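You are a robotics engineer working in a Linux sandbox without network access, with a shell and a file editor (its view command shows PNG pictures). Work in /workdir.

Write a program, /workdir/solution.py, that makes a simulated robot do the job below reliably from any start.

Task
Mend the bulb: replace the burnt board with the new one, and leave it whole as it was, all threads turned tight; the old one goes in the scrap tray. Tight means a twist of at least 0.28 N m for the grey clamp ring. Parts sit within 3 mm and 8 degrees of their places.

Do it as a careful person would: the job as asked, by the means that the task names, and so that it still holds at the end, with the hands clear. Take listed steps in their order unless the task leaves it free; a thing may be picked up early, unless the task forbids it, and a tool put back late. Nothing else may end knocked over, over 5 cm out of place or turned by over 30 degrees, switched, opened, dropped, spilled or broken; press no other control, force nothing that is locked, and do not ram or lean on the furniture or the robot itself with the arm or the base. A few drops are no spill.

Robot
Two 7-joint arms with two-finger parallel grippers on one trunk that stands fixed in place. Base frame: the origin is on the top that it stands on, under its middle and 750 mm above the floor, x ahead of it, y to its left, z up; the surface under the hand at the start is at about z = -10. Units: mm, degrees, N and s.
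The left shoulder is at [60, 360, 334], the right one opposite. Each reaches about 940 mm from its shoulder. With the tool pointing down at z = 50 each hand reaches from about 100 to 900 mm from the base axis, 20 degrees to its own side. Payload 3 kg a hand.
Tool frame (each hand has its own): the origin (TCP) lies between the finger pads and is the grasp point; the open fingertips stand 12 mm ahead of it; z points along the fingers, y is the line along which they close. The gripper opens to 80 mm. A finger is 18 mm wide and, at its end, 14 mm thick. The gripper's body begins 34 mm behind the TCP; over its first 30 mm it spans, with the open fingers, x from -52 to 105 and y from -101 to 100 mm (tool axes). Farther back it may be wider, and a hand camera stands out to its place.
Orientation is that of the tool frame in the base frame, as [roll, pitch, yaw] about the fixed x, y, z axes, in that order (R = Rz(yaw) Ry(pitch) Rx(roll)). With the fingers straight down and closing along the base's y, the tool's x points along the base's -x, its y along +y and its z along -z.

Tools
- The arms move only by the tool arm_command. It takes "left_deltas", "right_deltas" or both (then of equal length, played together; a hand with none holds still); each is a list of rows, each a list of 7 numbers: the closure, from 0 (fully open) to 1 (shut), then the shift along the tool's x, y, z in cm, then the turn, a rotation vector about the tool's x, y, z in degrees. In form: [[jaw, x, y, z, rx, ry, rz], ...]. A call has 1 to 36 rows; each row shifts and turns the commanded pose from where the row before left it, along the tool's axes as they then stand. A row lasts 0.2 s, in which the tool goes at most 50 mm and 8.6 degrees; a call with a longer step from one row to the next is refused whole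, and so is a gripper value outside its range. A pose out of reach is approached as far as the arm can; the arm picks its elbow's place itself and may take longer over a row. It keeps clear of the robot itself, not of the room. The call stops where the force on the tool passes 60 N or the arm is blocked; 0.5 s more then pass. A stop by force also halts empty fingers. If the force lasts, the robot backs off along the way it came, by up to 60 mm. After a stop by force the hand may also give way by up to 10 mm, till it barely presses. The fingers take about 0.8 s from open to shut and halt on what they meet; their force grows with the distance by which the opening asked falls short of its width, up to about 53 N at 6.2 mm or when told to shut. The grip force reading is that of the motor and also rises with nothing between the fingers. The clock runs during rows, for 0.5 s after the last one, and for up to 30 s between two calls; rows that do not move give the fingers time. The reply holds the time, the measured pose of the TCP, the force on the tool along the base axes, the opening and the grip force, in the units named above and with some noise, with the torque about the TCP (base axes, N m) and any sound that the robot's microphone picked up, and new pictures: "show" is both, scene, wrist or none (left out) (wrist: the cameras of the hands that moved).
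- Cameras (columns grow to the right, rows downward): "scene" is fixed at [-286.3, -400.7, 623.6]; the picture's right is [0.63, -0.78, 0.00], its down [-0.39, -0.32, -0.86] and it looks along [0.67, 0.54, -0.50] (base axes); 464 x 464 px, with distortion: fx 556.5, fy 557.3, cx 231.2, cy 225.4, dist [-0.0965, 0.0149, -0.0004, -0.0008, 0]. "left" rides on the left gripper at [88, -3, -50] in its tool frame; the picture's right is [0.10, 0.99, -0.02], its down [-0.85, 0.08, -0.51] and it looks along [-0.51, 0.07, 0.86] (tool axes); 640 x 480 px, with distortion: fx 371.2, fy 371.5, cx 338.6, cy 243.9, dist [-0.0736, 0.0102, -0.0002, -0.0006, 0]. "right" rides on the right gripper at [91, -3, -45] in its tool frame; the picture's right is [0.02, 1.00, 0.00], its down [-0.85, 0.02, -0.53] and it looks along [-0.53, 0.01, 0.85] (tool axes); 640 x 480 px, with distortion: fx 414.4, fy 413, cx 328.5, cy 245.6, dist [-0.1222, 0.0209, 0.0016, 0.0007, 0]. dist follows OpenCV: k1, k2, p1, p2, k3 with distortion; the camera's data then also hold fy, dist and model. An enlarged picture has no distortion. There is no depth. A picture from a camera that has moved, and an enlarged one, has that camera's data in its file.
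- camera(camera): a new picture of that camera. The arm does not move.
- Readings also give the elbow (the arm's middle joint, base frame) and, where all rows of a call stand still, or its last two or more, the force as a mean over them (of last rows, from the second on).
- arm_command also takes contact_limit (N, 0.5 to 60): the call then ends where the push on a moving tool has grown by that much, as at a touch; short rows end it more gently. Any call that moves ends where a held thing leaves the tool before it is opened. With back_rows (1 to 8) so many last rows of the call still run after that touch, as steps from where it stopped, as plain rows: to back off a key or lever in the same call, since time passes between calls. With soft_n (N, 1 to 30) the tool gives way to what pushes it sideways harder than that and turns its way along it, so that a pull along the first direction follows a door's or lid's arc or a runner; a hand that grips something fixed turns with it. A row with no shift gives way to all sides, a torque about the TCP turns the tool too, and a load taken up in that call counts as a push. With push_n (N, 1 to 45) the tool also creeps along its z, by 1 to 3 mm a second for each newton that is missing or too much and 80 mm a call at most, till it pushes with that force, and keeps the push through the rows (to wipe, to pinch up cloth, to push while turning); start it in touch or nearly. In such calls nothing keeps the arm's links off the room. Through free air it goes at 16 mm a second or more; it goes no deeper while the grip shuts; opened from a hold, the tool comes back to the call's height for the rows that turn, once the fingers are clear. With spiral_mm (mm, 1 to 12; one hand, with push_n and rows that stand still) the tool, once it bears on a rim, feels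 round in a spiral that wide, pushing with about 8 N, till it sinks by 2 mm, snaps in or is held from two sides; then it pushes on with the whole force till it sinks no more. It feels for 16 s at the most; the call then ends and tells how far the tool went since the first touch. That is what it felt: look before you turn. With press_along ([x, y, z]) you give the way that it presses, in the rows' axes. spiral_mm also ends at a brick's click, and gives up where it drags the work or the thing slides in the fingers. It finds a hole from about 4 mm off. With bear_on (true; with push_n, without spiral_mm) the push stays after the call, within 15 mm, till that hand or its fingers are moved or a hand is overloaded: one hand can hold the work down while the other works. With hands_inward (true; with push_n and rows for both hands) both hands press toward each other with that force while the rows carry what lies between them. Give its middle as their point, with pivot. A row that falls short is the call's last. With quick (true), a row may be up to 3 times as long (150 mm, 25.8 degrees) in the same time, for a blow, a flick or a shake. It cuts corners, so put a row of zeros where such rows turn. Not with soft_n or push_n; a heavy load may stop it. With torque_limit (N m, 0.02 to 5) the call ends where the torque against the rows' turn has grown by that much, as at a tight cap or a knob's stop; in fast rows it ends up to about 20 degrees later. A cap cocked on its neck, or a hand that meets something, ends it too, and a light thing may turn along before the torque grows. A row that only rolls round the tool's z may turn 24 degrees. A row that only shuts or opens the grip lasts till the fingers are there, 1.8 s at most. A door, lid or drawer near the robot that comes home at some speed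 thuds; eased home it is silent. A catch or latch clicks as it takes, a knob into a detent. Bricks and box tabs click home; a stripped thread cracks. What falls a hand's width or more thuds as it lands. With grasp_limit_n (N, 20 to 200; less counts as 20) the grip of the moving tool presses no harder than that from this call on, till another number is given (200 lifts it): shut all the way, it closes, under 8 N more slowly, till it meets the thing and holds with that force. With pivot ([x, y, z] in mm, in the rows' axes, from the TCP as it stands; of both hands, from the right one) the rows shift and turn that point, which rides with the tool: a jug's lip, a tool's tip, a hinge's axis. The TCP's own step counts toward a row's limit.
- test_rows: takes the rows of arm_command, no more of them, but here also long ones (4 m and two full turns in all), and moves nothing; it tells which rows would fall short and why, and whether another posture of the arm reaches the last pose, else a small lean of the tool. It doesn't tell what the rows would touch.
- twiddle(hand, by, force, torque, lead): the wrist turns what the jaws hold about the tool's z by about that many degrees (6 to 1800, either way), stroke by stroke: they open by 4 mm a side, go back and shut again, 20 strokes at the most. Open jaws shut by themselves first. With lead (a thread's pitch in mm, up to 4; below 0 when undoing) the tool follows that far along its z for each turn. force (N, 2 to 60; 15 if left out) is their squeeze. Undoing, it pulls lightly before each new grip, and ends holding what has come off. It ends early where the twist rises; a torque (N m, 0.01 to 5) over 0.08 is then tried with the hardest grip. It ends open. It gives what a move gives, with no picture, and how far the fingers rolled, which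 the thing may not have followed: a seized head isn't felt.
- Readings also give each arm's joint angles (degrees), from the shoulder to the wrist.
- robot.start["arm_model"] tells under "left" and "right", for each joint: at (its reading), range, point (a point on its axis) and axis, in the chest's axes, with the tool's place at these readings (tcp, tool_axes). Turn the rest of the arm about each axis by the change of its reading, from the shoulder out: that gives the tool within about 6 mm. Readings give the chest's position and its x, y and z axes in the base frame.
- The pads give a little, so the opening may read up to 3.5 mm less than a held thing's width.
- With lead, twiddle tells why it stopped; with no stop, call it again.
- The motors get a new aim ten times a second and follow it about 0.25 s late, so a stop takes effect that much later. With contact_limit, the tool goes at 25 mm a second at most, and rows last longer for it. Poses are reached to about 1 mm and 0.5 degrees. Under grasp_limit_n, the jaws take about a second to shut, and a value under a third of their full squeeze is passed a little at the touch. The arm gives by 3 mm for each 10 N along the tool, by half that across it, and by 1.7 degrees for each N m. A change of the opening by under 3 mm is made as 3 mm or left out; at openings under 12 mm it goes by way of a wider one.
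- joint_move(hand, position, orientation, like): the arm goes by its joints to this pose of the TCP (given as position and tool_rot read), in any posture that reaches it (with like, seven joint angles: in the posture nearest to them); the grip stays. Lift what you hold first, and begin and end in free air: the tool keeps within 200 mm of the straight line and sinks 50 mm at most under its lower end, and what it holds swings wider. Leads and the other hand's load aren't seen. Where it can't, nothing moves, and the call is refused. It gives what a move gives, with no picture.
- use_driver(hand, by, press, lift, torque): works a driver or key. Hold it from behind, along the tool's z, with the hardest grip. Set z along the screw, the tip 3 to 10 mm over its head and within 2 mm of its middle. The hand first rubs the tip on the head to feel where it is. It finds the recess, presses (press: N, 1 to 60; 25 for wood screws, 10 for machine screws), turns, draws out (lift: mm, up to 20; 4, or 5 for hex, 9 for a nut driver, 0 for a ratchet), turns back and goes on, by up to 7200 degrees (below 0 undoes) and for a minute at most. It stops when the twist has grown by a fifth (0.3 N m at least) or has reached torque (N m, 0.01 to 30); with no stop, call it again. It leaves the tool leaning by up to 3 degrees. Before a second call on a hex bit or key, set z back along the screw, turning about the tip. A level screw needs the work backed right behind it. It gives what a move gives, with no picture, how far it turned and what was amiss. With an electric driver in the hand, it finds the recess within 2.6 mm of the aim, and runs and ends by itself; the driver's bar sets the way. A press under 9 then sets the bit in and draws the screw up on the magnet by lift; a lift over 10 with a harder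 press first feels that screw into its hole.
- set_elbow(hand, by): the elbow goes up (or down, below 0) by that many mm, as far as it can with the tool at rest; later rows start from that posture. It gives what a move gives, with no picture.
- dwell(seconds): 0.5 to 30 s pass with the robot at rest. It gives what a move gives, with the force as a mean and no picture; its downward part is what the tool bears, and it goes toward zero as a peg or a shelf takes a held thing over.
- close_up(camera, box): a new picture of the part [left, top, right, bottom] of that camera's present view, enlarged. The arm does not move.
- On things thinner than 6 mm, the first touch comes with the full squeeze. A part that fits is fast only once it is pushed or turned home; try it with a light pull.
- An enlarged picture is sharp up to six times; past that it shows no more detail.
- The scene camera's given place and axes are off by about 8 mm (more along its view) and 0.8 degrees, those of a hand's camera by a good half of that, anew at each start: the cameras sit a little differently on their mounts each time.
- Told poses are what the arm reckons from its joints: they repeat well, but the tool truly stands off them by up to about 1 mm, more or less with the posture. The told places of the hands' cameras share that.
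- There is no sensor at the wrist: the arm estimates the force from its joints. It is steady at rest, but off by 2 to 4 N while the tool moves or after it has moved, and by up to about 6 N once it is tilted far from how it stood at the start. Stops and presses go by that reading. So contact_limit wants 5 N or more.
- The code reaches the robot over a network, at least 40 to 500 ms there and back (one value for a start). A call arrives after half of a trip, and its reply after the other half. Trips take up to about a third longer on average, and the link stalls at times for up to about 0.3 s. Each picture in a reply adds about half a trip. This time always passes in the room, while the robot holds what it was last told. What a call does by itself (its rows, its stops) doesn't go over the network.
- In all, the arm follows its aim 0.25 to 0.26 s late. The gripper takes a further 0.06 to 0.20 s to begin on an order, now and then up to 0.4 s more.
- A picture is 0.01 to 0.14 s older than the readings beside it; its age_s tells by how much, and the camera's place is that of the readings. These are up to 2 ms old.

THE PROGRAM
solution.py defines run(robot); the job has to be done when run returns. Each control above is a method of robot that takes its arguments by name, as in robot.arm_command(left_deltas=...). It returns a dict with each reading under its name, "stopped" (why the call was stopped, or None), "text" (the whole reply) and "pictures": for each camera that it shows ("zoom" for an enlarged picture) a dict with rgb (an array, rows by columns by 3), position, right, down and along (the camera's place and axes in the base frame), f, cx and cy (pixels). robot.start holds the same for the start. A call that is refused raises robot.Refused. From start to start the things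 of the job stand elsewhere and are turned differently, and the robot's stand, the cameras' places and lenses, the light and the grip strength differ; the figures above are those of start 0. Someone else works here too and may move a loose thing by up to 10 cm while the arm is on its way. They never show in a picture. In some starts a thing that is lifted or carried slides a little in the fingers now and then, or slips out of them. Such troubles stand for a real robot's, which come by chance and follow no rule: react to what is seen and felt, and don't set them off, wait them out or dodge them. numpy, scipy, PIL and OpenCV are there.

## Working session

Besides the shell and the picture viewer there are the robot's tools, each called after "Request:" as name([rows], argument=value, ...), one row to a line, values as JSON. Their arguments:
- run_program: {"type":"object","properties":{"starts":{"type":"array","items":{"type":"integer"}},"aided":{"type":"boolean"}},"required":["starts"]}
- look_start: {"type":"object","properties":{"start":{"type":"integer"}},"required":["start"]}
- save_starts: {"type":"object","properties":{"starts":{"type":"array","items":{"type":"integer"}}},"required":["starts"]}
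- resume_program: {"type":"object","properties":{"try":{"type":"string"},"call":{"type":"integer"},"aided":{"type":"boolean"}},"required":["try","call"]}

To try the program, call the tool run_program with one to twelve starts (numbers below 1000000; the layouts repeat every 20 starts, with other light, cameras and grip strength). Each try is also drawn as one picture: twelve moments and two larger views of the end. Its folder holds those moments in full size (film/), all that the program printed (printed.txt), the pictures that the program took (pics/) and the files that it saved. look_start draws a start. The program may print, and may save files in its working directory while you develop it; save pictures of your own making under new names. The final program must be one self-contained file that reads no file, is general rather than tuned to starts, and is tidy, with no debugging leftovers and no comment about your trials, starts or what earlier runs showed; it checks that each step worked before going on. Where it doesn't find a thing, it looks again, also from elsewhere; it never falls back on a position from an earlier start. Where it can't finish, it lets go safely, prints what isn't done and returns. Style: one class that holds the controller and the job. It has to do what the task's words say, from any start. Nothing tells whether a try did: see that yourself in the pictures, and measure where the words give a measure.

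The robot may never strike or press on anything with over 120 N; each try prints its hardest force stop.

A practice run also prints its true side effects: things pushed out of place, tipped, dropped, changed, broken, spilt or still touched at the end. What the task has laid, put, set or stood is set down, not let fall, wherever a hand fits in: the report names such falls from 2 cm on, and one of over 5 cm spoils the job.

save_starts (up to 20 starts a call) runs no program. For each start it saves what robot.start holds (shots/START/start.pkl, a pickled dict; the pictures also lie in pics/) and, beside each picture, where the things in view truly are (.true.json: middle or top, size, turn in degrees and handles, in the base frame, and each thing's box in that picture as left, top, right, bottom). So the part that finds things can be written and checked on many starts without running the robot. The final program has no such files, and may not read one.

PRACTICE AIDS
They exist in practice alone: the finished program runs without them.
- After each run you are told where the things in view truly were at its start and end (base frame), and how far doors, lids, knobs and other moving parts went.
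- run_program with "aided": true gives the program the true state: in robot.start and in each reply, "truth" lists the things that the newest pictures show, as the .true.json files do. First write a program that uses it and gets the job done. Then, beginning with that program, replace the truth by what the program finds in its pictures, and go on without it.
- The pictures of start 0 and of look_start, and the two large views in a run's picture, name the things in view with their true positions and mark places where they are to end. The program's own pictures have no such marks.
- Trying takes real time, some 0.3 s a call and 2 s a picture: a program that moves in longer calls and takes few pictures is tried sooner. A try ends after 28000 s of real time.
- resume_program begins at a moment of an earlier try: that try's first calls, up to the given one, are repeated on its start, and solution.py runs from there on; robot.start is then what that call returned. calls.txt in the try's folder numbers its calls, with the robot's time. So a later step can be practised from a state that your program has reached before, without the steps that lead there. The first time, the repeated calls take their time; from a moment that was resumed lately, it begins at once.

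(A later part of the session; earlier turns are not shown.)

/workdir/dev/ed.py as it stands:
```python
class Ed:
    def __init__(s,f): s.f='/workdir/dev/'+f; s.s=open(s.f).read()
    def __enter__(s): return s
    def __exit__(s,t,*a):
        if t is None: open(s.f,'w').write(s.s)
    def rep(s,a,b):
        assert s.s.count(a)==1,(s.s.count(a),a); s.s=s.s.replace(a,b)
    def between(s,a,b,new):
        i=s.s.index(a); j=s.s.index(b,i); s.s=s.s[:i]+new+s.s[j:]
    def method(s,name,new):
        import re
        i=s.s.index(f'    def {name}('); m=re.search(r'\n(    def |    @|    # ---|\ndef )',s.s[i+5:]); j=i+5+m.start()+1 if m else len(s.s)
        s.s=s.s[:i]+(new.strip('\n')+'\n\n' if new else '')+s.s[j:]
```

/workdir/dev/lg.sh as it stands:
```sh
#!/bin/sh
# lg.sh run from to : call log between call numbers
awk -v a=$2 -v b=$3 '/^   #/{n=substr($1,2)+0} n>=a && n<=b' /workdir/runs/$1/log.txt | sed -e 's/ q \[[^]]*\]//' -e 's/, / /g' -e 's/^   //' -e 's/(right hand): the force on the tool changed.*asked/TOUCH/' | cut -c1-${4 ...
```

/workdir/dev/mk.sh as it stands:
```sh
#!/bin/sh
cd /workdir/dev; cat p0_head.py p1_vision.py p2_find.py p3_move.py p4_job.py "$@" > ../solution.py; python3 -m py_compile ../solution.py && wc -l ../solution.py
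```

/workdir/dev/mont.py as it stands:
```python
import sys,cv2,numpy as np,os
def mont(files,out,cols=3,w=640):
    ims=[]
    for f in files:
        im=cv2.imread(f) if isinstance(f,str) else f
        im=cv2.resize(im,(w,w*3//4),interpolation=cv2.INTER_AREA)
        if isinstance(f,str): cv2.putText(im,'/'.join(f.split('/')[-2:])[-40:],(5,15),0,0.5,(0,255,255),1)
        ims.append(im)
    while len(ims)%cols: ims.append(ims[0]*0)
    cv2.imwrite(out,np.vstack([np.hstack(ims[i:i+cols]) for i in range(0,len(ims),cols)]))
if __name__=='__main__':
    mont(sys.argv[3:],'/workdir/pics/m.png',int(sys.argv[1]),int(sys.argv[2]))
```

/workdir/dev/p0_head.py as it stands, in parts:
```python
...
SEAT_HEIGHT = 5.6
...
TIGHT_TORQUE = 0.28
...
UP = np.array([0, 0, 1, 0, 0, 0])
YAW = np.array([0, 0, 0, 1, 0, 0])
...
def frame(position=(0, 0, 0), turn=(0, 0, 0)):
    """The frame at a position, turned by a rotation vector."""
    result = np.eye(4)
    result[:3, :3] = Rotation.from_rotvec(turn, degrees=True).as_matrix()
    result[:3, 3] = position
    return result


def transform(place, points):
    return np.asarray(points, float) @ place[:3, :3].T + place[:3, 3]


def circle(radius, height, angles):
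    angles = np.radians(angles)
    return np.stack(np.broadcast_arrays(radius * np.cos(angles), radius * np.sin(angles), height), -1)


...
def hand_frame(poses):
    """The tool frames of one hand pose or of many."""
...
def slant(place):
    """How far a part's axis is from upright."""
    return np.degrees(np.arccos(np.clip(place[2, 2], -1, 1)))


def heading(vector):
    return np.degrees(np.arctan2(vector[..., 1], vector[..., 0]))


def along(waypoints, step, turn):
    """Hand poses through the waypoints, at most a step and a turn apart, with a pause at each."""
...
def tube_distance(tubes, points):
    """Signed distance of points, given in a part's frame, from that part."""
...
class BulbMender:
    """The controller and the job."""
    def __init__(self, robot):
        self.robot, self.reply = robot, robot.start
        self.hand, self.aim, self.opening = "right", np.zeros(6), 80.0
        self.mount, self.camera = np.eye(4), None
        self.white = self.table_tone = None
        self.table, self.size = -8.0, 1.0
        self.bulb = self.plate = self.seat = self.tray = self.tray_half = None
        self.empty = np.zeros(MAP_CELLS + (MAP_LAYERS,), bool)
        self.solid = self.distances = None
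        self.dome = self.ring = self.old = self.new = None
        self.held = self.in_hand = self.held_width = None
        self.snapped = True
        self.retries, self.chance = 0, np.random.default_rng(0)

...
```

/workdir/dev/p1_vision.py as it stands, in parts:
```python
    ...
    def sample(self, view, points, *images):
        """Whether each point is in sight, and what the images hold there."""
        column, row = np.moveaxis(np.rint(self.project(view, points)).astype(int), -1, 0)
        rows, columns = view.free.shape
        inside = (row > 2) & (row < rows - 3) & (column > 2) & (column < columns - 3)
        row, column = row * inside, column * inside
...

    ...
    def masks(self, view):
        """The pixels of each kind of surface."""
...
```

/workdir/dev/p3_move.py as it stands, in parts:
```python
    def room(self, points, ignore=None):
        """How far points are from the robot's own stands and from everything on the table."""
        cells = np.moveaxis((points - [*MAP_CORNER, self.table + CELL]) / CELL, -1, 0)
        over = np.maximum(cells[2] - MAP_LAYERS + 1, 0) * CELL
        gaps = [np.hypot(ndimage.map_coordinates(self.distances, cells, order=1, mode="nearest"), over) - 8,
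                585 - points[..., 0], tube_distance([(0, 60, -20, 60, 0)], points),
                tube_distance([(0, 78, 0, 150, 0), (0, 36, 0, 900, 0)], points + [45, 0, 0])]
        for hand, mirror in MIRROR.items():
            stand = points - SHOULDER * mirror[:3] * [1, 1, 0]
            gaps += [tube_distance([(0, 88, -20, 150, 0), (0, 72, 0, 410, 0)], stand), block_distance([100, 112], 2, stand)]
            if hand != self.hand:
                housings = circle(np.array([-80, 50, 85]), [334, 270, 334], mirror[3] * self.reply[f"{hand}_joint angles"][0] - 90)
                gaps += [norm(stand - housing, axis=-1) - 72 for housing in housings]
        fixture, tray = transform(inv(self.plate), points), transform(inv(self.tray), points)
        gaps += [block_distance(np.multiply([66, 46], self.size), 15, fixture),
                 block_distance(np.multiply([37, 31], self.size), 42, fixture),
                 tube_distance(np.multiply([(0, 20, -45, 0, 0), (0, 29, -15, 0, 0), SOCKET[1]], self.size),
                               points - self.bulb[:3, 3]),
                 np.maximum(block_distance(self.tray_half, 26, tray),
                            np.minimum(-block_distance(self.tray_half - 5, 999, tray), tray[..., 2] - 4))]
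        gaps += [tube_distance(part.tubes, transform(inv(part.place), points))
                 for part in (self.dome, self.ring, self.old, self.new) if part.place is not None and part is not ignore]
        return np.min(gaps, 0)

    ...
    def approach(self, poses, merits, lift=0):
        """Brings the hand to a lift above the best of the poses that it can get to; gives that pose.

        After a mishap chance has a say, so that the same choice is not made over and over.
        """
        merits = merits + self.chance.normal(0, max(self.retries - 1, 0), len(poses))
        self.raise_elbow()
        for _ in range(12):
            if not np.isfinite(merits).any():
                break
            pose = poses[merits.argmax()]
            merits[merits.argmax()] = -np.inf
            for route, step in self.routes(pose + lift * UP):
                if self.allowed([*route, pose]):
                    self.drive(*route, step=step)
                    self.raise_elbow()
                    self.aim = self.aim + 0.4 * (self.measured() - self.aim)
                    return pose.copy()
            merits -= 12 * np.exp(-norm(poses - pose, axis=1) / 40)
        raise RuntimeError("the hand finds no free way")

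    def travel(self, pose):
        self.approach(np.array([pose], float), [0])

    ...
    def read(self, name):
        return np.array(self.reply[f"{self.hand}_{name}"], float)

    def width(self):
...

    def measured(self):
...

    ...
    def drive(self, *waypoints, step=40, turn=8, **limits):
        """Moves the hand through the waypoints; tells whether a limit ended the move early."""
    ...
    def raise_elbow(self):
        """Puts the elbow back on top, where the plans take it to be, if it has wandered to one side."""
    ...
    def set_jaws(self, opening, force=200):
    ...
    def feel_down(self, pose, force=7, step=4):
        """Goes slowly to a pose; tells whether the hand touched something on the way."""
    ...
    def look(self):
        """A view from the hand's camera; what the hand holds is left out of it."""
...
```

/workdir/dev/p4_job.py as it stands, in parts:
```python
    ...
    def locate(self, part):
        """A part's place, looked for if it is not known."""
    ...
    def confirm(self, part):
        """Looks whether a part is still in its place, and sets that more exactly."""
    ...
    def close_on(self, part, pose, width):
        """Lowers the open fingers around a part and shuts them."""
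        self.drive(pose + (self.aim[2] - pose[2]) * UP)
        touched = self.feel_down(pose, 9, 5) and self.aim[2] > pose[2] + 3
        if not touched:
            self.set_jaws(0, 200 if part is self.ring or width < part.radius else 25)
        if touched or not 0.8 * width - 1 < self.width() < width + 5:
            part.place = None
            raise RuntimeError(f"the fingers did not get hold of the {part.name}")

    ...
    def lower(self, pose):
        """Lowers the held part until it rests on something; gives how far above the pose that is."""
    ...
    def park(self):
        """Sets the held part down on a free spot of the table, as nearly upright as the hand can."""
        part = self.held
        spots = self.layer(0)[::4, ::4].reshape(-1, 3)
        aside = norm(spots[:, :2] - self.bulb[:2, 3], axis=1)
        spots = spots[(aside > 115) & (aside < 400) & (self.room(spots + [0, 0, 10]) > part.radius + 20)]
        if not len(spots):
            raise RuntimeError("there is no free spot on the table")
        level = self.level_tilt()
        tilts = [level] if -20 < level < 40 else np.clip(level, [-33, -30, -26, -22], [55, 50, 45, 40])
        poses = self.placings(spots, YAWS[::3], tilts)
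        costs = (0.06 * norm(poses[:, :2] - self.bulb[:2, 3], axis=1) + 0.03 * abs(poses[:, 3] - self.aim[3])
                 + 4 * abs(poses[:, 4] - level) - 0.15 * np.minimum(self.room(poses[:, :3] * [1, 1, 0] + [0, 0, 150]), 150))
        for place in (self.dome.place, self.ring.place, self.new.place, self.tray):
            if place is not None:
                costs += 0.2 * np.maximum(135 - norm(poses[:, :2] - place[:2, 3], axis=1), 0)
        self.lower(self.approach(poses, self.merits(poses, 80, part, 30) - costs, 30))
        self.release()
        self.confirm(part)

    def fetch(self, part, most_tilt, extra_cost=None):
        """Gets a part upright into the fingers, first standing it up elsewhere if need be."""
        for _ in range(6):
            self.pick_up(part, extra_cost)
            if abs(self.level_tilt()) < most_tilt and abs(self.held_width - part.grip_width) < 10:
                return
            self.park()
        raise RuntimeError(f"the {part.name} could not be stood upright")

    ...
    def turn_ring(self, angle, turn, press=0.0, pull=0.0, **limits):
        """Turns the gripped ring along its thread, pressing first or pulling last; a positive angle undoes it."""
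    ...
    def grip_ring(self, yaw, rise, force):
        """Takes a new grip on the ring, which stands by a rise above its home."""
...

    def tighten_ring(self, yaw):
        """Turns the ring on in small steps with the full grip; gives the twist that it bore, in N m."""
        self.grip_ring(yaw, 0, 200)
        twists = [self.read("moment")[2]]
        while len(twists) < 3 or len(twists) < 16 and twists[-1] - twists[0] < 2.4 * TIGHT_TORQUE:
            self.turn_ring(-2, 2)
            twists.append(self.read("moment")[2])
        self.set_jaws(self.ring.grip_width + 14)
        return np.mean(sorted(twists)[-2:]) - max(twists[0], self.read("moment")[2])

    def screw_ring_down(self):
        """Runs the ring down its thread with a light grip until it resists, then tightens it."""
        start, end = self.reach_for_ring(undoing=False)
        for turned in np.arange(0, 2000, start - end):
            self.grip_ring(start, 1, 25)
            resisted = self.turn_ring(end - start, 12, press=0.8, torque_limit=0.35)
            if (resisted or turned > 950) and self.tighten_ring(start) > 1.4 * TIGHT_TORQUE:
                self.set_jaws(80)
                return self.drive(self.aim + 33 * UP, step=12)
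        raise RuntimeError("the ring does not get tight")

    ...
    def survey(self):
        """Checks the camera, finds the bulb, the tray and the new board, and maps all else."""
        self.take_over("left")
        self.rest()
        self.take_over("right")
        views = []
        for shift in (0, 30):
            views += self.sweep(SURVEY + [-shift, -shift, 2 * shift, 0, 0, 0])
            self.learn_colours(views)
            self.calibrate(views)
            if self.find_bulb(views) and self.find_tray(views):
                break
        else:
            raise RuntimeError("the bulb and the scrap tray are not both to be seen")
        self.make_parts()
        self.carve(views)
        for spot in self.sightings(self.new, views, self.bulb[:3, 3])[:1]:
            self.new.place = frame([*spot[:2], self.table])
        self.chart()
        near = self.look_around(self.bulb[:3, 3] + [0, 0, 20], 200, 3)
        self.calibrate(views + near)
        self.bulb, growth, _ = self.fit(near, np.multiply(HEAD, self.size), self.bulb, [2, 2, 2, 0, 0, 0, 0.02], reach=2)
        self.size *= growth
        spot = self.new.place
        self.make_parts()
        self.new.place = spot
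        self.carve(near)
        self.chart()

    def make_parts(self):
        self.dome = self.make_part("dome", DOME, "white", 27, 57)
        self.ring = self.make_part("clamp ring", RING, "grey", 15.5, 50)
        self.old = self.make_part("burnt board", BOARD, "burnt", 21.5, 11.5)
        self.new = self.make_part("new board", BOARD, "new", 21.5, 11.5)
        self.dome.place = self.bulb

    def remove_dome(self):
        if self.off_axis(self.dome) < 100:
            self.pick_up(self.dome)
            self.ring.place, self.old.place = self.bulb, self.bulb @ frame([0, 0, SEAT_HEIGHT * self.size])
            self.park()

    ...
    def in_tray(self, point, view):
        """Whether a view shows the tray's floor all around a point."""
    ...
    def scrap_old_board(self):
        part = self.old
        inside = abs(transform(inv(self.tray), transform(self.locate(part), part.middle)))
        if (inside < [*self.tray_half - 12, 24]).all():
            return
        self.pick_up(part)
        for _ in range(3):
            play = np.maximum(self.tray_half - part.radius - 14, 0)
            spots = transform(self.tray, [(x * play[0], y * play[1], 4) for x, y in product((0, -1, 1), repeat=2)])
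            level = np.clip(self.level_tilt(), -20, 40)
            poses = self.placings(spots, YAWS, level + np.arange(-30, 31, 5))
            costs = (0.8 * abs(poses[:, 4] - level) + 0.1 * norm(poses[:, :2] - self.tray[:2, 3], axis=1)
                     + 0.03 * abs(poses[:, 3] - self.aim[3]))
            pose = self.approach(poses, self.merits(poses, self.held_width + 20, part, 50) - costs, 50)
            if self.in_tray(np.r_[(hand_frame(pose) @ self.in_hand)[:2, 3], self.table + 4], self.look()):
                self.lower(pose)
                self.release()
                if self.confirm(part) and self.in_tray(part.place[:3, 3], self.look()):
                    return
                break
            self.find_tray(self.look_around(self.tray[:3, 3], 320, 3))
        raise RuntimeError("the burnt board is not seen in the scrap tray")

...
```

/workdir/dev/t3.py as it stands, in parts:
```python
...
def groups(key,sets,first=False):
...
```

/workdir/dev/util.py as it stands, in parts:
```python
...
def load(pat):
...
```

```bash
cd /workdir/runs; n=$(grep -m1 'passed its limit' 022_start10/log.txt | awk '{print substr($1,2)}'); ../dev/lg.sh 022_start10 $((n-9)) $((n+8)) 210; echo; grep -E 'TWIST|STEP fit_(ring|dome)' 022*/log.txt | sed -e 's/022_//' -e 's/.log.txt//' | awk -F: '{if($1!=p)printf "\n%s",$1; p=$1; printf " %s",$2}' | sed -e 's/STEP fit_//g' -e 's/TWIST //g'; echo; grep -B4 -A4 Mishap 022_start8/log.txt | grep -v '#' | cut -c1-200
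```

```text
#157 t247.1 n5 [341.6 273.0 107.8] [-179.8 0.1 -150.0] F [1.4 3.6 -9.1] Mz -0.05 w 52.0 67.0
#158 t248.6 n1 [341.6 273.1 107.8] [-179.8 0.1 -150.0] F [-1.1 -1.1 -1.7] Mz -0.07 w 67.2 0.0 grasp_l200
#159 t250.2 n5 [341.4 273.2 108.0] [-179.9 0.0 -179.9] F [-0.9 -1.6 -0.9] Mz 0.01 w 67.2 0.0
#160 t251.8 n1 [341.6 272.9 108.0] [-179.8 0.0 -179.8] F [-2.6 -4.8 1.3] Mz 0.01 w 52.8 66.4 grasp_l200
#161 t253.5 n5 [341.5 273.8 111.8] [-179.8 0.1 -149.7] F [0.5 -0.6 -2.1] Mz -0.05 w 52.8 67.0
#162 t255.9 n9 [341.4 273.9 126.9] [-179.8 0.0 -149.8] F [-0.5 -0.6 -2.7] Mz -0.03 w 52.8 67.2
#163 t257.4 n4 [341.2 274.1 153.6] [-179.8 0.1 -149.8] F [0.0 0.5 -1.2] Mz -0.04 w 52.8 67.1
#165 t260.8 n12 [181.6 143.4 60.2] [-180.0 0.6 -149.9] F [-1.0 -6.3 35.7] Mz 0.08 w 52.8 66.5
APPROACH park [180.  140.   16.4  30.   -0.1   0. ] 916/5576 clear 42 slack 43
#166 t261.6 n2 [181.5 144.0 61.4] [179.8 0.7 -149.9] F [-1.5 -0.4 5.9] Mz 0.14 w 52.8 67.3 stops so far: 1 the hardest at 60 N stopped in row 1 (right hand): the force on the tool passed its limit at 60 N (the 
Mishap: the arm did not get there: stopped in row 1 (right hand): the force on the tool passed its limit at 60 N (the readings are from after the stop); the commanded pose is now the measured one
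#168 t263.4 n4 [180.3 141.2 61.4] [179.7 0.3 -149.7] F [-1.2 0.0 3.0] Mz 0.15 w 52.8 67.0 stops so far: 2 the hardest at 60 N stopped in row 4 (right hand): the force on the tool passed its limit at 60 N (the r
APPROACH failed 916 of 5576 park
While letting go: the arm did not get there: stopped in row 4 (right hand): the force on the tool passed its limit at 60 N (the readings are from after the stop); the commanded pose is now the measured one
#169 t264.5 n17 [180.2 141.1 61.1] [179.7 0.4 -149.8] F [0.4 -2.6 8.3] Mz 0.25 w 52.8 66.7 contact7 stops so far: 2 the hardest at 60 N stopped in row 2 TOUCH; the commanded pose now lies on the row's line as f
#170 t265.7 n1 [180.0 140.8 60.3] [179.7 0.4 -149.8] F [0.2 -1.1 -0.3] Mz 0.38 w 72.8 0.2 grasp_l200 stops so far: 2 the hardest at 60 N
#171 t267.2 n4 [180.2 140.4 91.0] [179.7 0.4 -149.8] F [-2.0 -2.1 -2.9] Mz -0.14 w 72.8 0.1 stops so far: 2 the hardest at 60 N
#172 t268.3 n1 [180.2 140.4 90.9] [179.7 0.4 -149.8] F [-2.0 -2.1 -2.7] Mz -0.15 w 80.0 0.0 grasp_l200 stops so far: 2 the hardest at 60 N
#173 t270.1 n6 [179.9 139.9 135.8] [179.7 0.4 -149.8] F [-0.4 -0.8 -2.0] Mz 0.06 w 80.0 0.1 stops so far: 2 the hardest at 60 N
STEP scrap_old_board call 173
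#174 t271.4 n1 [179.9 139.9 135.7] [179.7 0.4 -149.8] F [-0.4 -0.8 -2.0] Mz 0.06 w 34.0 0.0 grasp_l200 stops so far: 2 the hardest at 60 N


start0 ring call 174 0.42 dome call 274
start1 ring call 249 0.37 0.48 dome call 413
start10 ring call 226 0.90 dome call 367
start5 ring call 169 0.86 dome call 227
start6 ring call 160 0.63 dome call 242
start7 ring call 170 0.80 dome call 230
start8 ring call 189 0.56 dome call 252
start9 ring call 163 0.65 dome call 238
LOWER -0.6
CONFIRM 22 burnt board [397.6  63.4   0.2] ax[-0.3  0.  57.3] yaw-9.9 was [398.6  63.    0. ] sup 0.94 TRUE [398.0, 63.0] [0.0, 22.0] tilt0 yaw-97.0
Mishap: the burnt board is not seen in the scrap tray
STEP measure_pins call 133
```

```bash
cd /workdir/runs; grep -v '^   #' 022_start10/log.txt | grep -E 'dome|RECOG|park|clamp' | cut -c1-190; ../dev/lg.sh 022_start10 52 62; cd ../dev; python3 util.py 4 400 '022_start10/01[56]*' '022_start8/02[13]*'
```

```text
STEP remove_dome call 47
CONFIRM 15 dome [341.5 273.5  87.4] ax[ 0.2  0.  57.3] yaw-0.0 was [341.5 273.4  87.5] sup 0.87 TRUE [342.0, 273.0] [86.0, 137.0] tilt0 yaw-84.0
APPROACH park [180.  140.   27.8  30.   -0.2   0. ] 885/4879 clear 42 slack 43
CONFIRM 16 dome None was [181.  140.7   5.7] sup 0.54 TRUE [180.0, 139.0] [-1.0, 50.0] tilt0 yaw-64.0
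APPROACH park [180.  140.   16.4  30.   -0.1   0. ] 916/5576 clear 42 slack 43
APPROACH failed 916 of 5576 park
CONFIRM 31 clamp ring None was [180.2 141.2  44.1] sup 0.64 TRUE [180.0, 141.0] [47.0, 67.0] tilt2 yaw-175.0
RECOGNISE 37 clamp ring [180.  145.   44.6] [179.6 140.8  49. ] ax[-0.2  1.  57.3] yaw0.0 q 0.79 TRUE [180.0, 141.0] [47.0, 67.0] tilt2 yaw-175.0
CONFIRM 38 clamp ring [178.9 140.6  49.2] ax[ 0.3  1.6 57.3] yaw-0.0 was [179.6 140.8  49. ] sup 0.94 TRUE [180.0, 141.0] [47.0, 67.0] tilt2 yaw-175.0
HELD 39 clamp ring True [ 0.4 -0.1 15.6] ax[ -0.7   1.2 -57.3] yaw-149.9 was [ 0.3  0.  15.8] ax[ -1.    1.2 -57.3] yaw-149.9 world [341.6 272.8 132.2] ax[-0.6  1.1 57.3] yaw0.1 sup 1.00 TRU
CONFIRM 40 clamp ring [340.8 273.2  90.6] ax[ 0.1 -0.1 57.3] yaw0.1 was [340.9 272.8  91. ] sup 0.94 TRUE [342.0, 273.0] [89.0, 107.0] tilt0 yaw-175.0
CONFIRM 41 clamp ring [340.8 273.2  87.8] ax[ 0.  -0.1 57.3] yaw0.0 was [341.4 273.4  87.3] sup 0.91 TRUE [342.0, 273.0] [87.0, 105.0] tilt0 yaw-58.0
STEP fit_dome call 367
RECOGNISE 47 dome [180.  140.   44.6] [179.5 139.4   0.4] ax[-0.1 -0.1 57.3] yaw0.0 q 0.89 TRUE [180.0, 139.0] [-1.0, 50.0] tilt0 yaw-64.0
CONFIRM 48 dome [179.5 139.5   0.5] ax[-0.1 -0.1 57.3] yaw0.0 was [179.5 139.4   0.4] sup 1.00 TRUE [180.0, 139.0] [-1.0, 50.0] tilt0 yaw-64.0
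HELD 49 dome True [-1.3 -0.2 29.7] ax[  0.3   0.2 -57.3] yaw-150.1 was [-0.3  0.  28.6] ax[ -0.    0.2 -57.3] yaw-150.1 world [341.9 273.9 128.8] ax[-0.1  0.1 57.3] yaw-10.0 sup 0.85 TRUE [3
CONFIRM 50 dome [341.2 273.4  88.6] ax[-0.1 -0.  57.3] yaw-10.0 was [342.1 273.3  87.7] sup 0.98 TRUE [342.0, 273.0] [88.0, 138.0] tilt0 yaw-74.0
APPROACH press_dome [341.4 273.4 148.9  20.    0.    0. ] 6/49 clear 32 slack 44
CONFIRM 51 dome [341.4 273.5  87.4] ax[ 0.3  0.1 57.3] yaw-10.0 was [341.2 273.4  88.6] sup 0.87 TRUE [342.0, 273.0] [86.0, 137.0] tilt0 yaw-74.0
#52 t69.0 n2 [342.0 273.5 161.1] [180.0 -0.1 -169.8] F [-0.1 -2.0 -0.2] Mz 0.17 w 80.0 0.0
#53 t71.7 n10 [341.6 273.9 115.9] [180.0 -0.1 -169.8] F [-0.6 -0.1 -2.5] Mz 0.24 w 80.0 0.1 contact9
#54 t73.9 n1 [341.6 273.3 115.5] [-179.9 0.0 -169.8] F [-2.5 -5.1 -0.1] Mz 0.12 w 61.2 20.3 grasp_l25
#55 t76.4 n9 [340.8 273.7 124.0] [179.4 0.0 -169.9] F [1.0 2.7 -17.7] Mz 0.08 w 61.2 20.8 heard: pop
#56 t77.9 n4 [341.5 274.1 157.8] [179.9 0.1 -170.0] F [-0.1 -0.2 -1.5] Mz -0.06 w 61.2 21.0
#58 t81.7 n14 [180.0 140.7 56.7] [180.0 0.2 -150.2] F [-1.7 0.4 -1.5] Mz 0.15 w 61.2 21.3
APPROACH park [180.  140.   27.8  30.   -0.2   0. ] 885/4879 clear 42 slack 43
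#59 t82.7 n2 [180.0 140.7 56.8] [-179.9 0.2 -150.2] F [-1.8 0.4 -1.6] Mz 0.15 w 61.2 20.7
#60 t84.4 n5 [180.0 140.6 39.3] [180.0 0.2 -150.2] F [-0.2 0.0 0.6] Mz 0.38 w 61.2 20.9 contact9
#61 t86.5 n16 [181.0 140.8 33.9] [-179.8 0.0 -150.2] F [-2.1 -0.4 -0.8] Mz 0.22 w 61.2 20.8 contact6 stopped in row 7 TOUCH; the commanded pose now lies on the row's line
LOWER 6.1
#62 t87.7 n1 [180.0 140.6 34.8] [179.9 0.4 -150.1] F [-0.9 -0.5 -1.2] Mz 0.15 w 80.0 0.0 grasp_l200
```

View /workdir/pics/m.png

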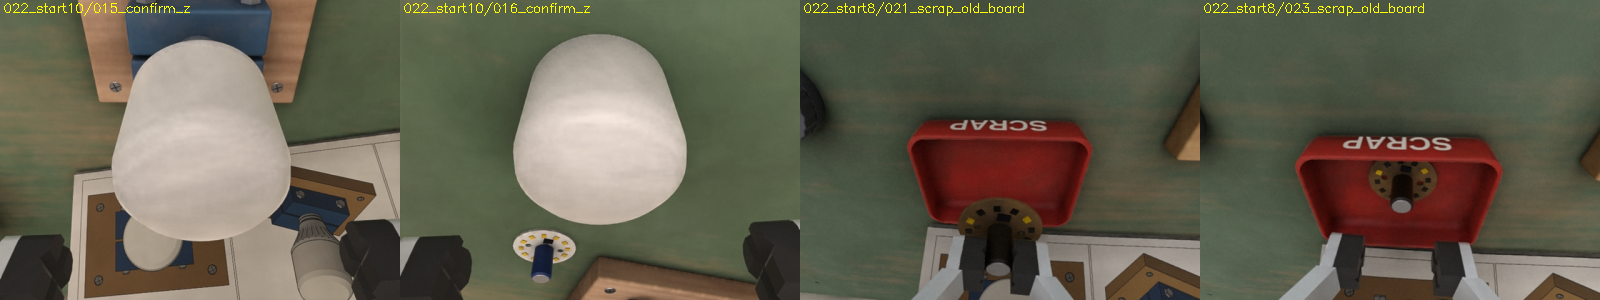

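```bash
cd /workdir/dev; cat > tw.py <<'EOF'
import sys,re,glob
for f in sorted(glob.glob('/workdir/runs/'+sys.argv[1]+'/log.txt')):
    L=open(f).read().split('STEP fit_ring')[-1].split('STEP fit_dome')[0].split('\n'); o=[]; n=0
    for l in L:
        g=re.search(r'#(\d+) t\S+ n(\d+) \[(.*?)\] \[(.*?)\] F \[(.*?)\] Mz (\S+) w (\S+) (\S+)',l)
        if l.startswith('TWIST'): o.append('=%s\n     '%l[6:])
        if not g: continue
        mz,w,gf=map(float,g.groups()[5:8])
        if 'torque_' in l:
            n+=1
            if 'stopped' in l: o.append('STOP%d#%s(%.2f,%dN)'%(n,g[1],mz,gf))
        elif n and gf>5 and 'grasp_l200' in l: o.append('G%dN %.2f:'%(gf,mz))
        elif n and gf>5 and 'grasp' not in l: o.append('%.2f'%mz)
    print(f.split('/')[-2],n,' '.join(o).rstrip())
EOF
python3 tw.py '02[02]*'
```

```text
020_start0 0 
020_start1 0 
020_start3 7 STOP7#229(-0.23,22N) G60N -0.25: -0.06 -0.21 0.13 -0.12 0.00 -0.04 0.38 0.29 0.78 =0.58
020_start4 5 STOP5#218(-0.32,26N) G44N -0.07: 0.20 0.28 0.22 0.29 0.29 1.25 =0.82
022_start0 13 STOP13#263(-0.26,23N) G52N -0.20: 0.33 0.36 0.31 0.62 =0.42
022_start1 32 STOP31#395(-0.03,23N) G36N -0.03: 0.49 0.69 =0.37
      STOP32#404(-0.37,21N) G36N -0.34: 0.45 0.68 =0.48
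022_start10 21 STOP21#355(0.10,19N) G66N 0.22: 0.29 0.25 0.29 0.74 1.54 =0.90
022_start5 6 STOP6#217(-0.02,21N) G64N -0.05: 0.25 0.42 1.36 =0.86
022_start6 10 STOP10#227(0.19,23N) G63N 0.52: -0.21 -0.69 0.70 0.76 0.10 -0.29 -0.18 1.54 =0.63
022_start7 6 STOP6#220(0.01,25N) G54N 0.12: 0.44 0.62 1.21 =0.80
022_start8 8 STOP8#243(-0.41,24N) G41N -0.11: 0.24 0.72 =0.56
022_start9 6 STOP6#227(-0.61,25N) G45N -0.13: 0.49 0.36 0.28 0.55 =0.65
```

```bash
cd /workdir/dev; ./lg.sh 022_start10 354 366 120; cat > probe.py <<'EOF'


def run(robot):
    m=BulbMender(robot); m.aim=m.measured(); m.opening=67.
    def ty(): return [t['yaw'] for t in robot.camera(camera='right')['truth'] if 'ring' in t['name']]
    a=m.aim.copy(); print(ty())
    for force,sg,n in ((40,1,24),(25,-1,30),(40,-1,24),(200,-1,30)):
        m.drive(np.r_[a[:3],0 if sg>0 else 30,0,0]); z=m.read('moment')[2]; m.set_jaws(0,force); o=['%.2f|%.2f'%(z,m.read('moment')[2]),str(ty())]
        for i in range(n):
            m.turn_ring(sg*1.,2); o.append('%.2f'%m.read('moment')[2]+m.reply['text'].partition('heard')[2][:12])
            if i%3==2: o.append(str(ty()))
        g=m.read('grip_force'); m.set_jaws(67); print(g,' '.join(o).replace('.0]',']'),'open',m.read('moment')[2],ty())
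    m.set_jaws(80); m.drive(m.aim+60*UP); m.drive(np.array([180,139.5,165,30,0,0]),np.array([180,139.5,70,30,0,0])); m.feel_down(np.array([180,139.5,28,30,0,0]))
    for f in (20,30,40,50,200): m.set_jaws(0,f); m.drive(); print(m.width(),m.read('grip_force'),m.reply['text'].partition('heard')[2][:12])
    m.set_jaws(80); m.drive(m.aim+90*UP)
EOF
./mk.sh probe.py
```

```text
#354 t558.8 n1 [341.0 273.0 106.4] [-179.9 0.0 -150.1] F [-0.8 -0.5 -1.3] Mz 0.03 w 53.2 19.9 grasp_l25 stops so far: 2 
#355 t560.2 n6 [341.6 273.3 106.3] [-180.0 -0.1 -154.7] F [-0.1 -1.5 -0.6] Mz 0.1 w 52.8 19.3 torque_0.35 stops so far: 
#356 t561.5 n1 [341.6 273.3 106.2] [-180.0 -0.1 -154.7] F [0.0 -0.9 -1.5] Mz 0.06 w 66.8 0.0 grasp_l200 stops so far: 2 
#357 t563.0 n4 [341.3 273.2 103.8] [-180.0 -0.1 -150.2] F [1.0 0.8 -0.5] Mz 0.17 w 66.8 0.0 stops so far: 2 the hardest 
#358 t564.8 n1 [341.3 273.1 103.8] [180.0 -0.1 -150.0] F [0.5 0.3 0.3] Mz 0.22 w 52.0 66.9 grasp_l200 stops so far: 2 th
#359 t565.8 n2 [341.3 273.1 103.8] [-180.0 -0.1 -151.8] F [0.6 -0.5 -0.2] Mz 0.29 w 52.0 66.8 stops so far: 2 the hardes
#360 t566.9 n2 [341.3 273.1 103.8] [-180.0 -0.1 -153.8] F [-0.6 -2.0 1.7] Mz 0.25 w 52.0 66.9 stops so far: 2 the hardes
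#361 t568.0 n2 [341.3 273.1 103.8] [-180.0 -0.1 -155.9] F [-1.1 -1.9 -1.3] Mz 0.29 w 52.0 66.6 stops so far: 2 the harde
#362 t569.0 n2 [341.3 273.1 103.8] [-180.0 0.0 -157.1] F [0.6 -1.1 -0.8] Mz 0.74 w 52.0 67.2 stops so far: 2 the hardest
#363 t570.1 n2 [341.3 273.0 103.8] [180.0 0.0 -157.9] F [0.8 -1.5 0.8] Mz 1.54 w 52.0 67.1 stops so far: 2 the hardest a
#364 t571.2 n1 [341.3 273.0 103.7] [-180.0 -0.1 -159.9] F [-1.3 -0.5 -0.7] Mz 0.24 w 67.2 0.0 grasp_l200 stops so far: 2
TWIST 0.90
#365 t572.3 n1 [341.2 273.0 103.6] [-180.0 -0.1 -159.9] F [-1.3 -0.6 -0.7] Mz 0.25 w 80.0 0.0 grasp_l200 stops so far: 2
#366 t573.8 n4 [341.1 273.0 137.1] [-180.0 -0.1 -159.9] F [-0.9 -0.2 -2.9] Mz -0.19 w 80.0 0.0 stops so far: 2 the harde
CONFIRM 41 clamp ring [340.8 273.2  87.8] ax[ 0.  -0.1 57.3] yaw0.0 was [341.4 273.4  87.3] sup 0.91 TRUE [342.0 273.0] 
STEP fit_dome call 367
1385 ../solution.py
```

Request:
resume_program(try="022_start10", call=364, aided=true)

```text
start 10: the program ran to its end; ended at 737 s after 181 calls; force stops 2, the hardest at 60 N; side effects: none; picture: runs/023_start10/film.png
truly, at the start (base frame, mm): new board middle [307.0, 162.0, 11.0], turned -83.0 degrees; white bulb dome middle [342.0, 273.0, 112.0], turned -84.0 degrees; scrap tray top [370.0, -30.0, 3.0], turned -70.0 degrees; spray bottle middle [538.0, 61.0, 134.0], turned 14.0 degrees; leaflet middle [518.0, 391.0, 123.0], turned -73.0 degrees; frosted plastic cup middle [513.0, -218.0, 62.0], turned -19.0 degrees; scrap tray middle [370.0, -30.0, 12.0], turned -70.0 degrees
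truly, at the end (base frame, mm): grey clamp ring middle [342.0, 273.0, 96.0], turned -58.0 degrees; white bulb dome middle [180.0, 139.0, 25.0], turned -65.0 degrees; burnt board middle [371.0, -29.0, 15.0], turned -87.0 degrees; scrap tray top [370.0, -30.0, 3.0], turned -70.0 degrees; scrap tray middle [370.0, -30.0, 12.0], turned -70.0 degrees; spray bottle middle [538.0, 61.0, 134.0], turned 14.0 degrees; leaflet middle [518.0, 391.0, 123.0], turned -73.0 degrees
[-58.0]
38.5 0.31|0.30 [-58] -0.07 0.25 0.10 [-55] 0.11 0.20 0.19 [-52] 0.22 0.09 0.15 [-49] 0.16 0.17 0.20 [-46] 0.25 0.20 0.18 [-43] 0.21 0.25 0.16 [-40] 0.19 0.17 0.18 [-37] 0.19 0.23 0.15 [-34] open 0.2 [-34.0]
19.8 0.16|0.16 [-34] 0.21 0.23 0.09 [-37] 0.18 0.07 0.19 [-40] 0.17 0.21 0.19 [-43] 0.22 0.17 0.08 [-46] 0.02 0.12 0.07 [-49] 0.08 0.12 0.09 [-52] 0.07 -0.03 0.08 [-55] 0.11 0.02 -0.01 [-57] 0.24 0.49 0.40 [-58] 0.36 0.16 0.22 [-58] open -0.03 [-58.0]
38.8 0.26|0.26 [-58] 0.84 1.17 1.14 [-58] 1.05 1.00 0.83 [-58] 0.74 0.62 0.79 [-58] 1.16 1.30 1.38 [-58] 1.32 1.32 1.27 [-58] 1.28 1.06 0.97 [-58] 1.01 1.01 0.98 [-58] 0.89 0.87 0.93 [-58] open -0.01 [-58.0]
64.0 0.23|0.23 [-58] 0.43 0.99 1.61 [-58] 1.69 1.58 1.34 [-58] 1.06 0.99 1.11 [-58] 1.33 1.53 1.71 [-58] 1.86 2.13 2.30 [-58] 2.31 2.28 2.15 [-58] 2.08 1.90 1.79 [-58] 1.75 1.71 1.69 [-58] 1.66 1.56 1.59 [-58] 1.50 1.23 1.27 [-58] open 0.3 [-58.0]
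60.0 16.7 
59.2 25.8 
58.8 36.3 
58.8 35.4 
57.2 66.1
```

```bash
cd /workdir/dev; grep -E '#2(2[7-9]|3[0-9]) ' ../runs/022_start6/log.txt | sed -e 's/, / /g' | cut -c4-125; for s in 0 1 8 9; do grep -B2 TWIST ../runs/022_start$s/log.txt | tail -3 | sed -e 's/, / /g' | cut -c1-125; done
```

```text
#227 t362.6 n10 [374.2 157.4 102.7] [180.0 0.0 -134.2] F [-1.2 -2.2 1.4] Mz 0.19 w 52.7 23.7 q [36 31 22 114 -18 37 25] to
#228 t363.7 n1 [374.0 157.3 102.6] [-179.9 0.0 -133.4] F [0.0 -0.7 -1.0] Mz 0.12 w 66.6 0.0 q [36 31 22 114 -19 37 24] gra
#229 t365.2 n4 [373.8 157.4 98.8] [-179.9 -0.1 -118.9] F [-0.7 -1.3 -0.2] Mz 0.13 w 66.6 0.0 q [34 32 25 114 -21 38 12]
#230 t367.1 n1 [373.9 157.4 98.7] [180.0 -0.1 -119.0] F [3.2 -4.1 -0.2] Mz 0.52 w 52.4 63.9 q [34 32 25 114 -21 38 11] gra
#231 t368.1 n2 [374.0 157.4 98.4] [179.9 -0.1 -120.8] F [-2.6 4.1 -0.3] Mz -0.21 w 52.4 64.5 q [34 32 24 114 -21 37 13]
#232 t369.3 n2 [373.9 157.5 98.4] [179.8 -0.1 -122.7] F [1.1 4.0 0.0] Mz -0.69 w 52.4 64.3 q [34 32 24 114 -20 37 15]
#233 t370.4 n2 [373.8 157.4 98.3] [179.8 -0.1 -124.5] F [3.8 -2.6 -0.2] Mz 0.7 w 52.7 64.3 q [34 32 24 114 -20 37 16]
#234 t371.5 n2 [373.7 157.4 98.2] [179.9 -0.2 -126.4] F [2.3 -3.8 -0.2] Mz 0.76 w 52.4 64.3 q [35 32 23 114 -20 37 18]
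#235 t372.6 n2 [373.7 157.3 98.2] [179.8 -0.2 -128.3] F [-2.7 4.2 0.1] Mz 0.1 w 52.4 63.9 q [35 31 23 114 -19 37 20]
#236 t373.7 n2 [373.6 157.2 98.2] [179.9 -0.2 -130.3] F [1.2 0.4 0.0] Mz -0.29 w 52.4 64.2 q [36 31 23 114 -19 37 21]
#237 t374.8 n2 [373.6 157.2 98.2] [179.9 -0.2 -132.2] F [1.7 0.6 0.0] Mz -0.18 w 52.4 63.7 q [36 31 22 114 -19 37 23]
#238 t375.9 n2 [373.5 157.1 98.3] [-180.0 -0.2 -134.0] F [-1.2 -3.0 0.1] Mz 1.54 w 52.4 64.2 q [36 31 22 114 -19 37 25]
#239 t377.0 n1 [373.7 157.0 99.2] [180.0 -0.2 -135.2] F [-0.8 -1.1 -0.4] Mz 0.02 w 66.6 0.1 q [36 31 22 114 -18 37 26] gra
   #270 t422.5 n2 [348.1 76.5 90.5] [-179.9 0.0 -136.9] F [1.8 -1.2 1.9] Mz 0.62 w 50.7 50.8 q [39 21 16 132 -12 27 22]
   #271 t423.6 n1 [348.0 76.5 90.4] [-179.9 0.0 -138.0] F [-0.1 -0.8 1.6] Mz 0.07 w 65.7 0.1 q [39 21 16 132 -12 27 23] grasp
TWIST 0.42
   #409 t607.1 n2 [280.1 244.6 91.7] [-179.5 0.0 -153.3] F [1.6 -2.5 -0.2] Mz 0.68 w 48.8 36.7 q [78 35 -8 105 7 39 38]
   #410 t608.1 n1 [279.4 245.1 91.7] [-179.9 -0.1 -153.5] F [-1.4 -0.8 -0.3] Mz 0.09 w 62.8 0.1 q [78 35 -8 105 7 39 38] gras
TWIST 0.48
   #248 t364.2 n2 [327.0 232.5 98.3] [179.8 -0.1 -32.0] F [-3.0 -7.2 1.8] Mz 0.72 w 52.9 40.9 q [49 37 17 103 -16 42 -72]
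   #249 t366.0 n1 [327.0 232.5 98.1] [179.8 -0.1 -32.2] F [-1.0 0.9 0.0] Mz -0.08 w 66.9 0.0 q [49 37 17 103 -16 42 -72] gras
TWIST 0.56
   #234 t351.8 n2 [321.8 32.6 92.2] [179.6 0.0 -35.9] F [-5.7 -1.6 -0.2] Mz 0.55 w 51.1 44.5 q [-75 -20 136 140 31 27 -110]
   #235 t352.8 n1 [322.9 32.9 92.6] [-180.0 0.3 -37.4] F [-0.3 -0.4 -1.4] Mz -0.2 w 65.0 0.1 q [-76 -20 136 140 32 27 -109] g
TWIST 0.65
```

```bash
cd /workdir/dev; cat > probe.py <<'EOF'


def run(robot):
    m=BulbMender(robot); m.aim=m.measured(); m.opening=67.
    def ty(): return [t['yaw'] for t in robot.camera(camera='right')['truth'] if 'ring' in t['name']]
    a=m.aim.copy(); print(ty())
    m.drive(a-50*YAW); m.set_jaws(0,40); m.turn_ring(50,10); m.set_jaws(67); m.drive(a-50*YAW); m.set_jaws(0,40); m.turn_ring(30,10); m.set_jaws(67)
    for force,still in ((200,0),(200,5),(45,0),(45,5),(30,5)):
        m.drive(a); z=m.read('moment')[2]; m.set_jaws(0,force); o=['%.2f|%.2f'%(z,m.read('moment')[2]),str(ty())]
        for i in range(12):
            rows=m.rows(along([m.aim,m.aim-2*YAW],9,9)); m.aim=m.aim-2*YAW
            m.reply=robot.arm_command(right_deltas=rows+rows[-1:]*still); o.append('%.2f/%.1f'%(m.read('moment')[2],m.measured()[3]-m.aim[3]))
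        g=m.read('grip_force'); t=m.reply['text']; m.set_jaws(67); print(g,still,' '.join(o),'open',m.read('moment')[2],ty())
    print(t[:900])
EOF
./mk.sh probe.py
```

```text
1384 ../solution.py
```

Request:
resume_program(try="022_start6", call=229, aided=true)

```text
start 6: the program ran to its end; ended at 507 s after 94 calls; force stops 0; side effects: the hand isn't clear of bulb ring; picture: runs/024_start6/film.png
truly, at the start (base frame, mm): new board middle [263.0, 64.0, 7.0], turned -37.0 degrees; white bulb dome middle [374.0, 157.0, 108.0], turned -96.0 degrees; scrap tray top [313.0, -57.0, 0.0], turned -99.0 degrees; leaflet middle [632.0, 117.0, 139.0], turned -95.0 degrees; spray bottle middle [491.0, 534.0, 130.0], turned 102.0 degrees; frosted plastic cup middle [504.0, -303.0, 58.0], turned 137.0 degrees; scrap tray middle [313.0, -57.0, 8.0], turned -99.0 degrees
truly, at the end (base frame, mm): new board middle [375.0, 157.0, 100.0], turned 84.0 degrees; grey clamp ring middle [374.0, 157.0, 91.0], turned -164.0 degrees; white bulb dome middle [160.0, 160.0, 21.0], turned -66.0 degrees; burnt board middle [314.0, -58.0, 11.0], turned -99.0 degrees; scrap tray top [314.0, -56.0, 0.0], turned -99.0 degrees; scrap tray middle [314.0, -56.0, 8.0], turned -99.0 degrees; leaflet middle [632.0, 117.0, 139.0], turned -95.0 degrees; spray bottle middle [491.0, 534.0, 130.0], turned 102.0 degrees
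[-149.0]
63.4 0 0.03|0.03 [-68.0] 0.12/-0.3 0.16/-0.1 0.07/-0.1 0.03/-0.2 0.05/0.0 0.07/0.1 0.00/-0.1 -0.02/-0.1 -0.04/-0.2 -0.02/-0.2 -0.02/0.1 -0.01/-0.1 open 0.01 [-92.0]
63.5 5 -0.06|-0.05 [-92.0] -0.08/-0.2 -0.08/-0.2 -0.12/-0.2 -0.11/-0.3 -0.06/-0.1 -0.12/-0.1 -0.10/-0.1 -0.05/-0.3 -0.01/0.2 0.01/-0.2 0.08/-0.3 0.08/0.1 open 0.08 [-116.0]
41.3 0 -0.02|-0.01 [-116.0] -0.02/0.0 -0.06/-0.3 -0.02/0.0 0.01/-0.2 0.02/-0.1 -0.01/-0.1 -0.01/-0.2 0.02/0.1 0.04/-0.2 0.11/0.0 0.11/0.0 0.37/0.1 open 0.16 [-140.0]
38.9 5 0.04|-0.07 [-140.0] 0.05/0.0 -0.33/0.1 -0.33/0.0 -0.36/-0.1 0.42/-0.3 -0.23/-0.3 -0.64/0.0 0.63/-0.1 -0.26/-0.2 0.49/0.0 0.66/-0.1 -0.60/0.0 open 0.07 [-157.0]
31.8 5 0.00|0.14 [-157.0] 0.53/-0.1 0.31/0.2 0.89/0.3 0.42/0.5 1.05/0.8 1.23/1.0 0.54/0.8 0.88/0.9 1.15/0.9 0.36/1.0 0.72/0.5 0.89/0.4 open 0.05 [-164.0]
clock: 505.1
left_position: [300.0, 519.4, 619.9]
left_tool_rot: [180.0, 0.0, 180.0]
left_contact_force: [0.6, 0.0, 0.2]
left_mean force: [0.81, -0.18, 0.09]
left_moment: [-0.02, -0.01, 0.08]
left_grip_width: 79.9
left_grip_force: 0.0
left_joint angles: [21.7, -48.9, -25.0, 110.3, -20.4, 114.4, -4.0]
left_elbow: [-102.9, 462.1, 598.1]
right_position: [373.7, 157.1, 98.6]
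right_tool_rot: [-179.7, 0.0, -142.5]
right_contact_force: [-1.1, -1.8, 1.0]
right_mean force: [0.12, -0.71, 0.96]
right_moment: [0.63, 0.58, 0.89]
right_grip_width: 53.4
right_grip_force: 31.8
right_joint angles: [39.0, 31.1, 20.1, 114.6, -17.5, 37.3, 33.0]
right_elbow: [221.1, -194.0, 565.0]
right joints allow a turn about the tool's z of: [130.0, -270.0]
chest position: [-0.0, 0.0, 334.0]
chest axes: [[1.0, 0.0, 0.0], [0.0, 1.0, 0.0], [0.0, 0.0, 1.0]]
```

```bash
cd /workdir/dev && cat > e5.py <<'EOF'
from ed import *
with Ed('p3_move.py') as e:
    e.rep("""                    self.drive(*route, step=step)
                    self.raise_elbow()
                    self.aim = self.aim + 0.4 * (self.measured() - self.aim)
""","""                    self.follow(route, step)
""")
    e.rep("    def travel(self, pose):",'''    def follow(self, route, step):
        """Takes a route; where it ends by coming down among the things, the hand feels its way."""
        goal = route[-1]
        low = goal[2] < min(route[-2][2] - 1, self.table + 110)
        self.drive(*route[:len(route) - low], step=step)
        if low and self.feel_down(goal, 14, 5):
            self.drive(self.aim + 25 * UP, step=8)
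            raise RuntimeError("the hand touched something that it had not seen")
        self.raise_elbow()
        self.aim = self.aim + 0.4 * (self.measured() - self.aim)

    def travel(self, pose):''')
    e.rep("""        gaps += [tube_distance(part.tubes, transform(inv(part.place), points))
                 for part in (self.dome, self.ring, self.old, self.new) if""","""        gaps += [tube_distance(part.tubes, transform(inv(part.place), points))
                 for part in self.parts if""")
with Ed('p0_head.py') as e:
    e.rep("        self.dome = self.ring = self.old = self.new = None\n","        self.parts, self.dome, self.ring, self.old, self.new = [], None, None, None, None\n")
with Ed('p4_job.py') as e:
    e.method('release','''
    def release(self, floor):
        """Opens the fingers, leaving the part on a floor of that height, and draws them up clear of it."""
        part, self.held = self.held, None
        part.place, part.last_yaw = hand_frame(self.measured()) @ self.in_hand, self.aim[3]
        if slant(part.place) < 50:
            part.place = frame(part.place[:3, 3], [0, 0, heading(part.place[:3, 0])])
        part.place[2, 3] += floor - transform(part.place, part.skin)[:, 2].min()
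        self.set_jaws(self.held_width + 20)
        self.drive(self.aim + (22 + 0.5 * part.height) * UP, step=12)
''')
    e.rep("""- costs, 30))
        self.release()""","""- costs, 30))
        self.release(self.table)""")
    e.rep("""< 3.5:
                self.release()""","""< 3.5:
                self.release(foot[0][2])""")
    e.rep("""< 3.2:
                self.release()""","""< 3.2:
                self.release(self.seat[2, 3])""")
    e.rep("""* UP)
        self.release()""","""* UP)
        part = self.held
        self.release(self.table)
        self.confirm(part)""")
    e.rep("200 if part is self.ring or width < part.radius else 25)","45 if part is self.dome and not self.retries else 200)")
    e.method('in_tray','''
    def over_tray(self, point):
        """Whether the camera shows the tray's opening all around a board that is over this point."""
        view = self.look()
        around = circle(self.old.radius + 3, self.table + 22, np.arange(0, 360, 10)) + point * [1, 1, 0]
        visible, red, burnt = self.sample(view, around, self.masks(view)["red"], self.masks(view)["burnt"])
        return (red & visible).sum() > 8 and (red | burnt)[visible].mean() > 0.85
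''')
    e.between("            if self.in_tray(np.r_","                    return\n                break\n            self.find_tray","""            if self.over_tray((hand_frame(pose) @ self.in_hand)[:3, 3]):
                self.lower(pose)
                self.release(self.table + 4)
                if self.confirm(part) and self.over_tray(part.place[:3, 3]):
""")
    e.method('tighten_ring','''
    def tighten_ring(self, yaw):
        """Turns on in small steps with a firm grip, which slips once the ring is home.

        Gives the twist, in N m, that two of the readings bear out.
        """
        self.grip_ring(yaw, 0, 200 if self.retries else 48)
        twists = [self.read("moment")[2]]
        while len(twists) < 13 and min(twists[-2:]) - twists[0] < 3.5 * TIGHT_TORQUE:
            self.turn_ring(-2.4, 3)
            twists.append(self.read("moment")[2])
        self.set_jaws(self.ring.grip_width + 14)
        return sorted(twists)[-2] - max(twists[0], self.read("moment")[2])
''')
    e.rep("and self.tighten_ring(start) > 1.4 * TIGHT_TORQUE:","and all(self.tighten_ring(start) > 1.3 * TIGHT_TORQUE for _ in range(2)):")
    e.rep("""        self.dome.place = self.bulb
""","""        self.parts = [self.dome, self.ring, self.old, self.new]
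        self.dome.place = self.ring.place = self.bulb
        self.old.place = self.bulb @ frame([0, 0, SEAT_HEIGHT * self.size])
""")
    e.rep("""            self.ring.place, self.old.place = self.bulb, self.bulb @ frame([0, 0, SEAT_HEIGHT * self.size])
            self.park()""","            self.park()")
    e.rep("""        for _ in range(6):
            try:
                step()""","""        for self.retries in range(6):
            try:
                for part in self.parts:
                    self.locate(part)
                step()""")
EOF
python3 e5.py && ./mk.sh wrap.py; cat > mv.py <<'EOF'
from util import *
import re
for d in sorted(glob.glob('/workdir/runs/'+sys.argv[1])):
    run=d.split('/')[-1]; last={}; o=[]; steps=[(int(b),a) for a,b in re.findall(r'STEP (\w+) call (\d+)',open(d+'/log.txt').read())]; pc=0
    own={'dome':('remove_dome','fit_dome'),'ring':('remove_ring','fit_ring'),'burnt':('scrap_old_board',),'new':('fit_new_board',)}
    for p in load(run+'/*'):
        st=[a for b,a in steps if b<p['call']][-1]
        for k,t in p['truth'].items():
            c=np.array(t['centre'])
            if k in last and np.linalg.norm(c-last[k][0])>4:
                mine=any(w in k and st in s for w,s in own.items())
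                if not mine: o.append(f"{k} {last[k][0]}->{c} @{p['name'].split('/')[1]} {st}")
            last[k]=(c,st)
    if o: print(run,o)
EOF
python3 mv.py '02[02]*'; grep HELD ../runs/02[02]*/log.txt | python3 -c "
import sys,re,numpy as np
for l in sys.stdin:
    v=[np.array(x.replace(',',' ').split(),float) for x in re.findall(r'\[([^]]*)\]',l)]
    d=v[0]-v[2]; a=v[1]-v[3]; e=v[4]-[*v[6],v[7][0]]
    if abs(d).max()>1.5 or abs(a).max()>2.5 or 'False' in l: print(l[8:20],l.split()[2],'False' in l,'d',d.round(1),a.round(1),'err',e.round(1),re.search('tilt\d+',l)[0],v[5])"
```

```text
1455 ../solution.py
022_start10 ['grey clamp ring [342. 273.  96.]->[180. 141.  57.] @019_confirm_z scrap_old_board']
022_start0/l dome False d [-1.6  0.2  1.4] [0.3 0.1 0. ] err [ 1.7 -0.1 -0.9] tilt0 [-0.2 -0.3 57.3]
022_start5/l dome False d [-0.8  0.4  1.9] [-1.9  0.1  0. ] err [ 1.3  0.1 -1.5] tilt0 [ 1.8 -0.  57.3]
022_start7/l dome False d [-1.3  0.6  1.9] [0.1 0.  0. ] err [ 2.  -0.7 -1.2] tilt0 [-0.3  0.3 57.3]<string>:6: SyntaxWarning: invalid escape sequence '\d'
```

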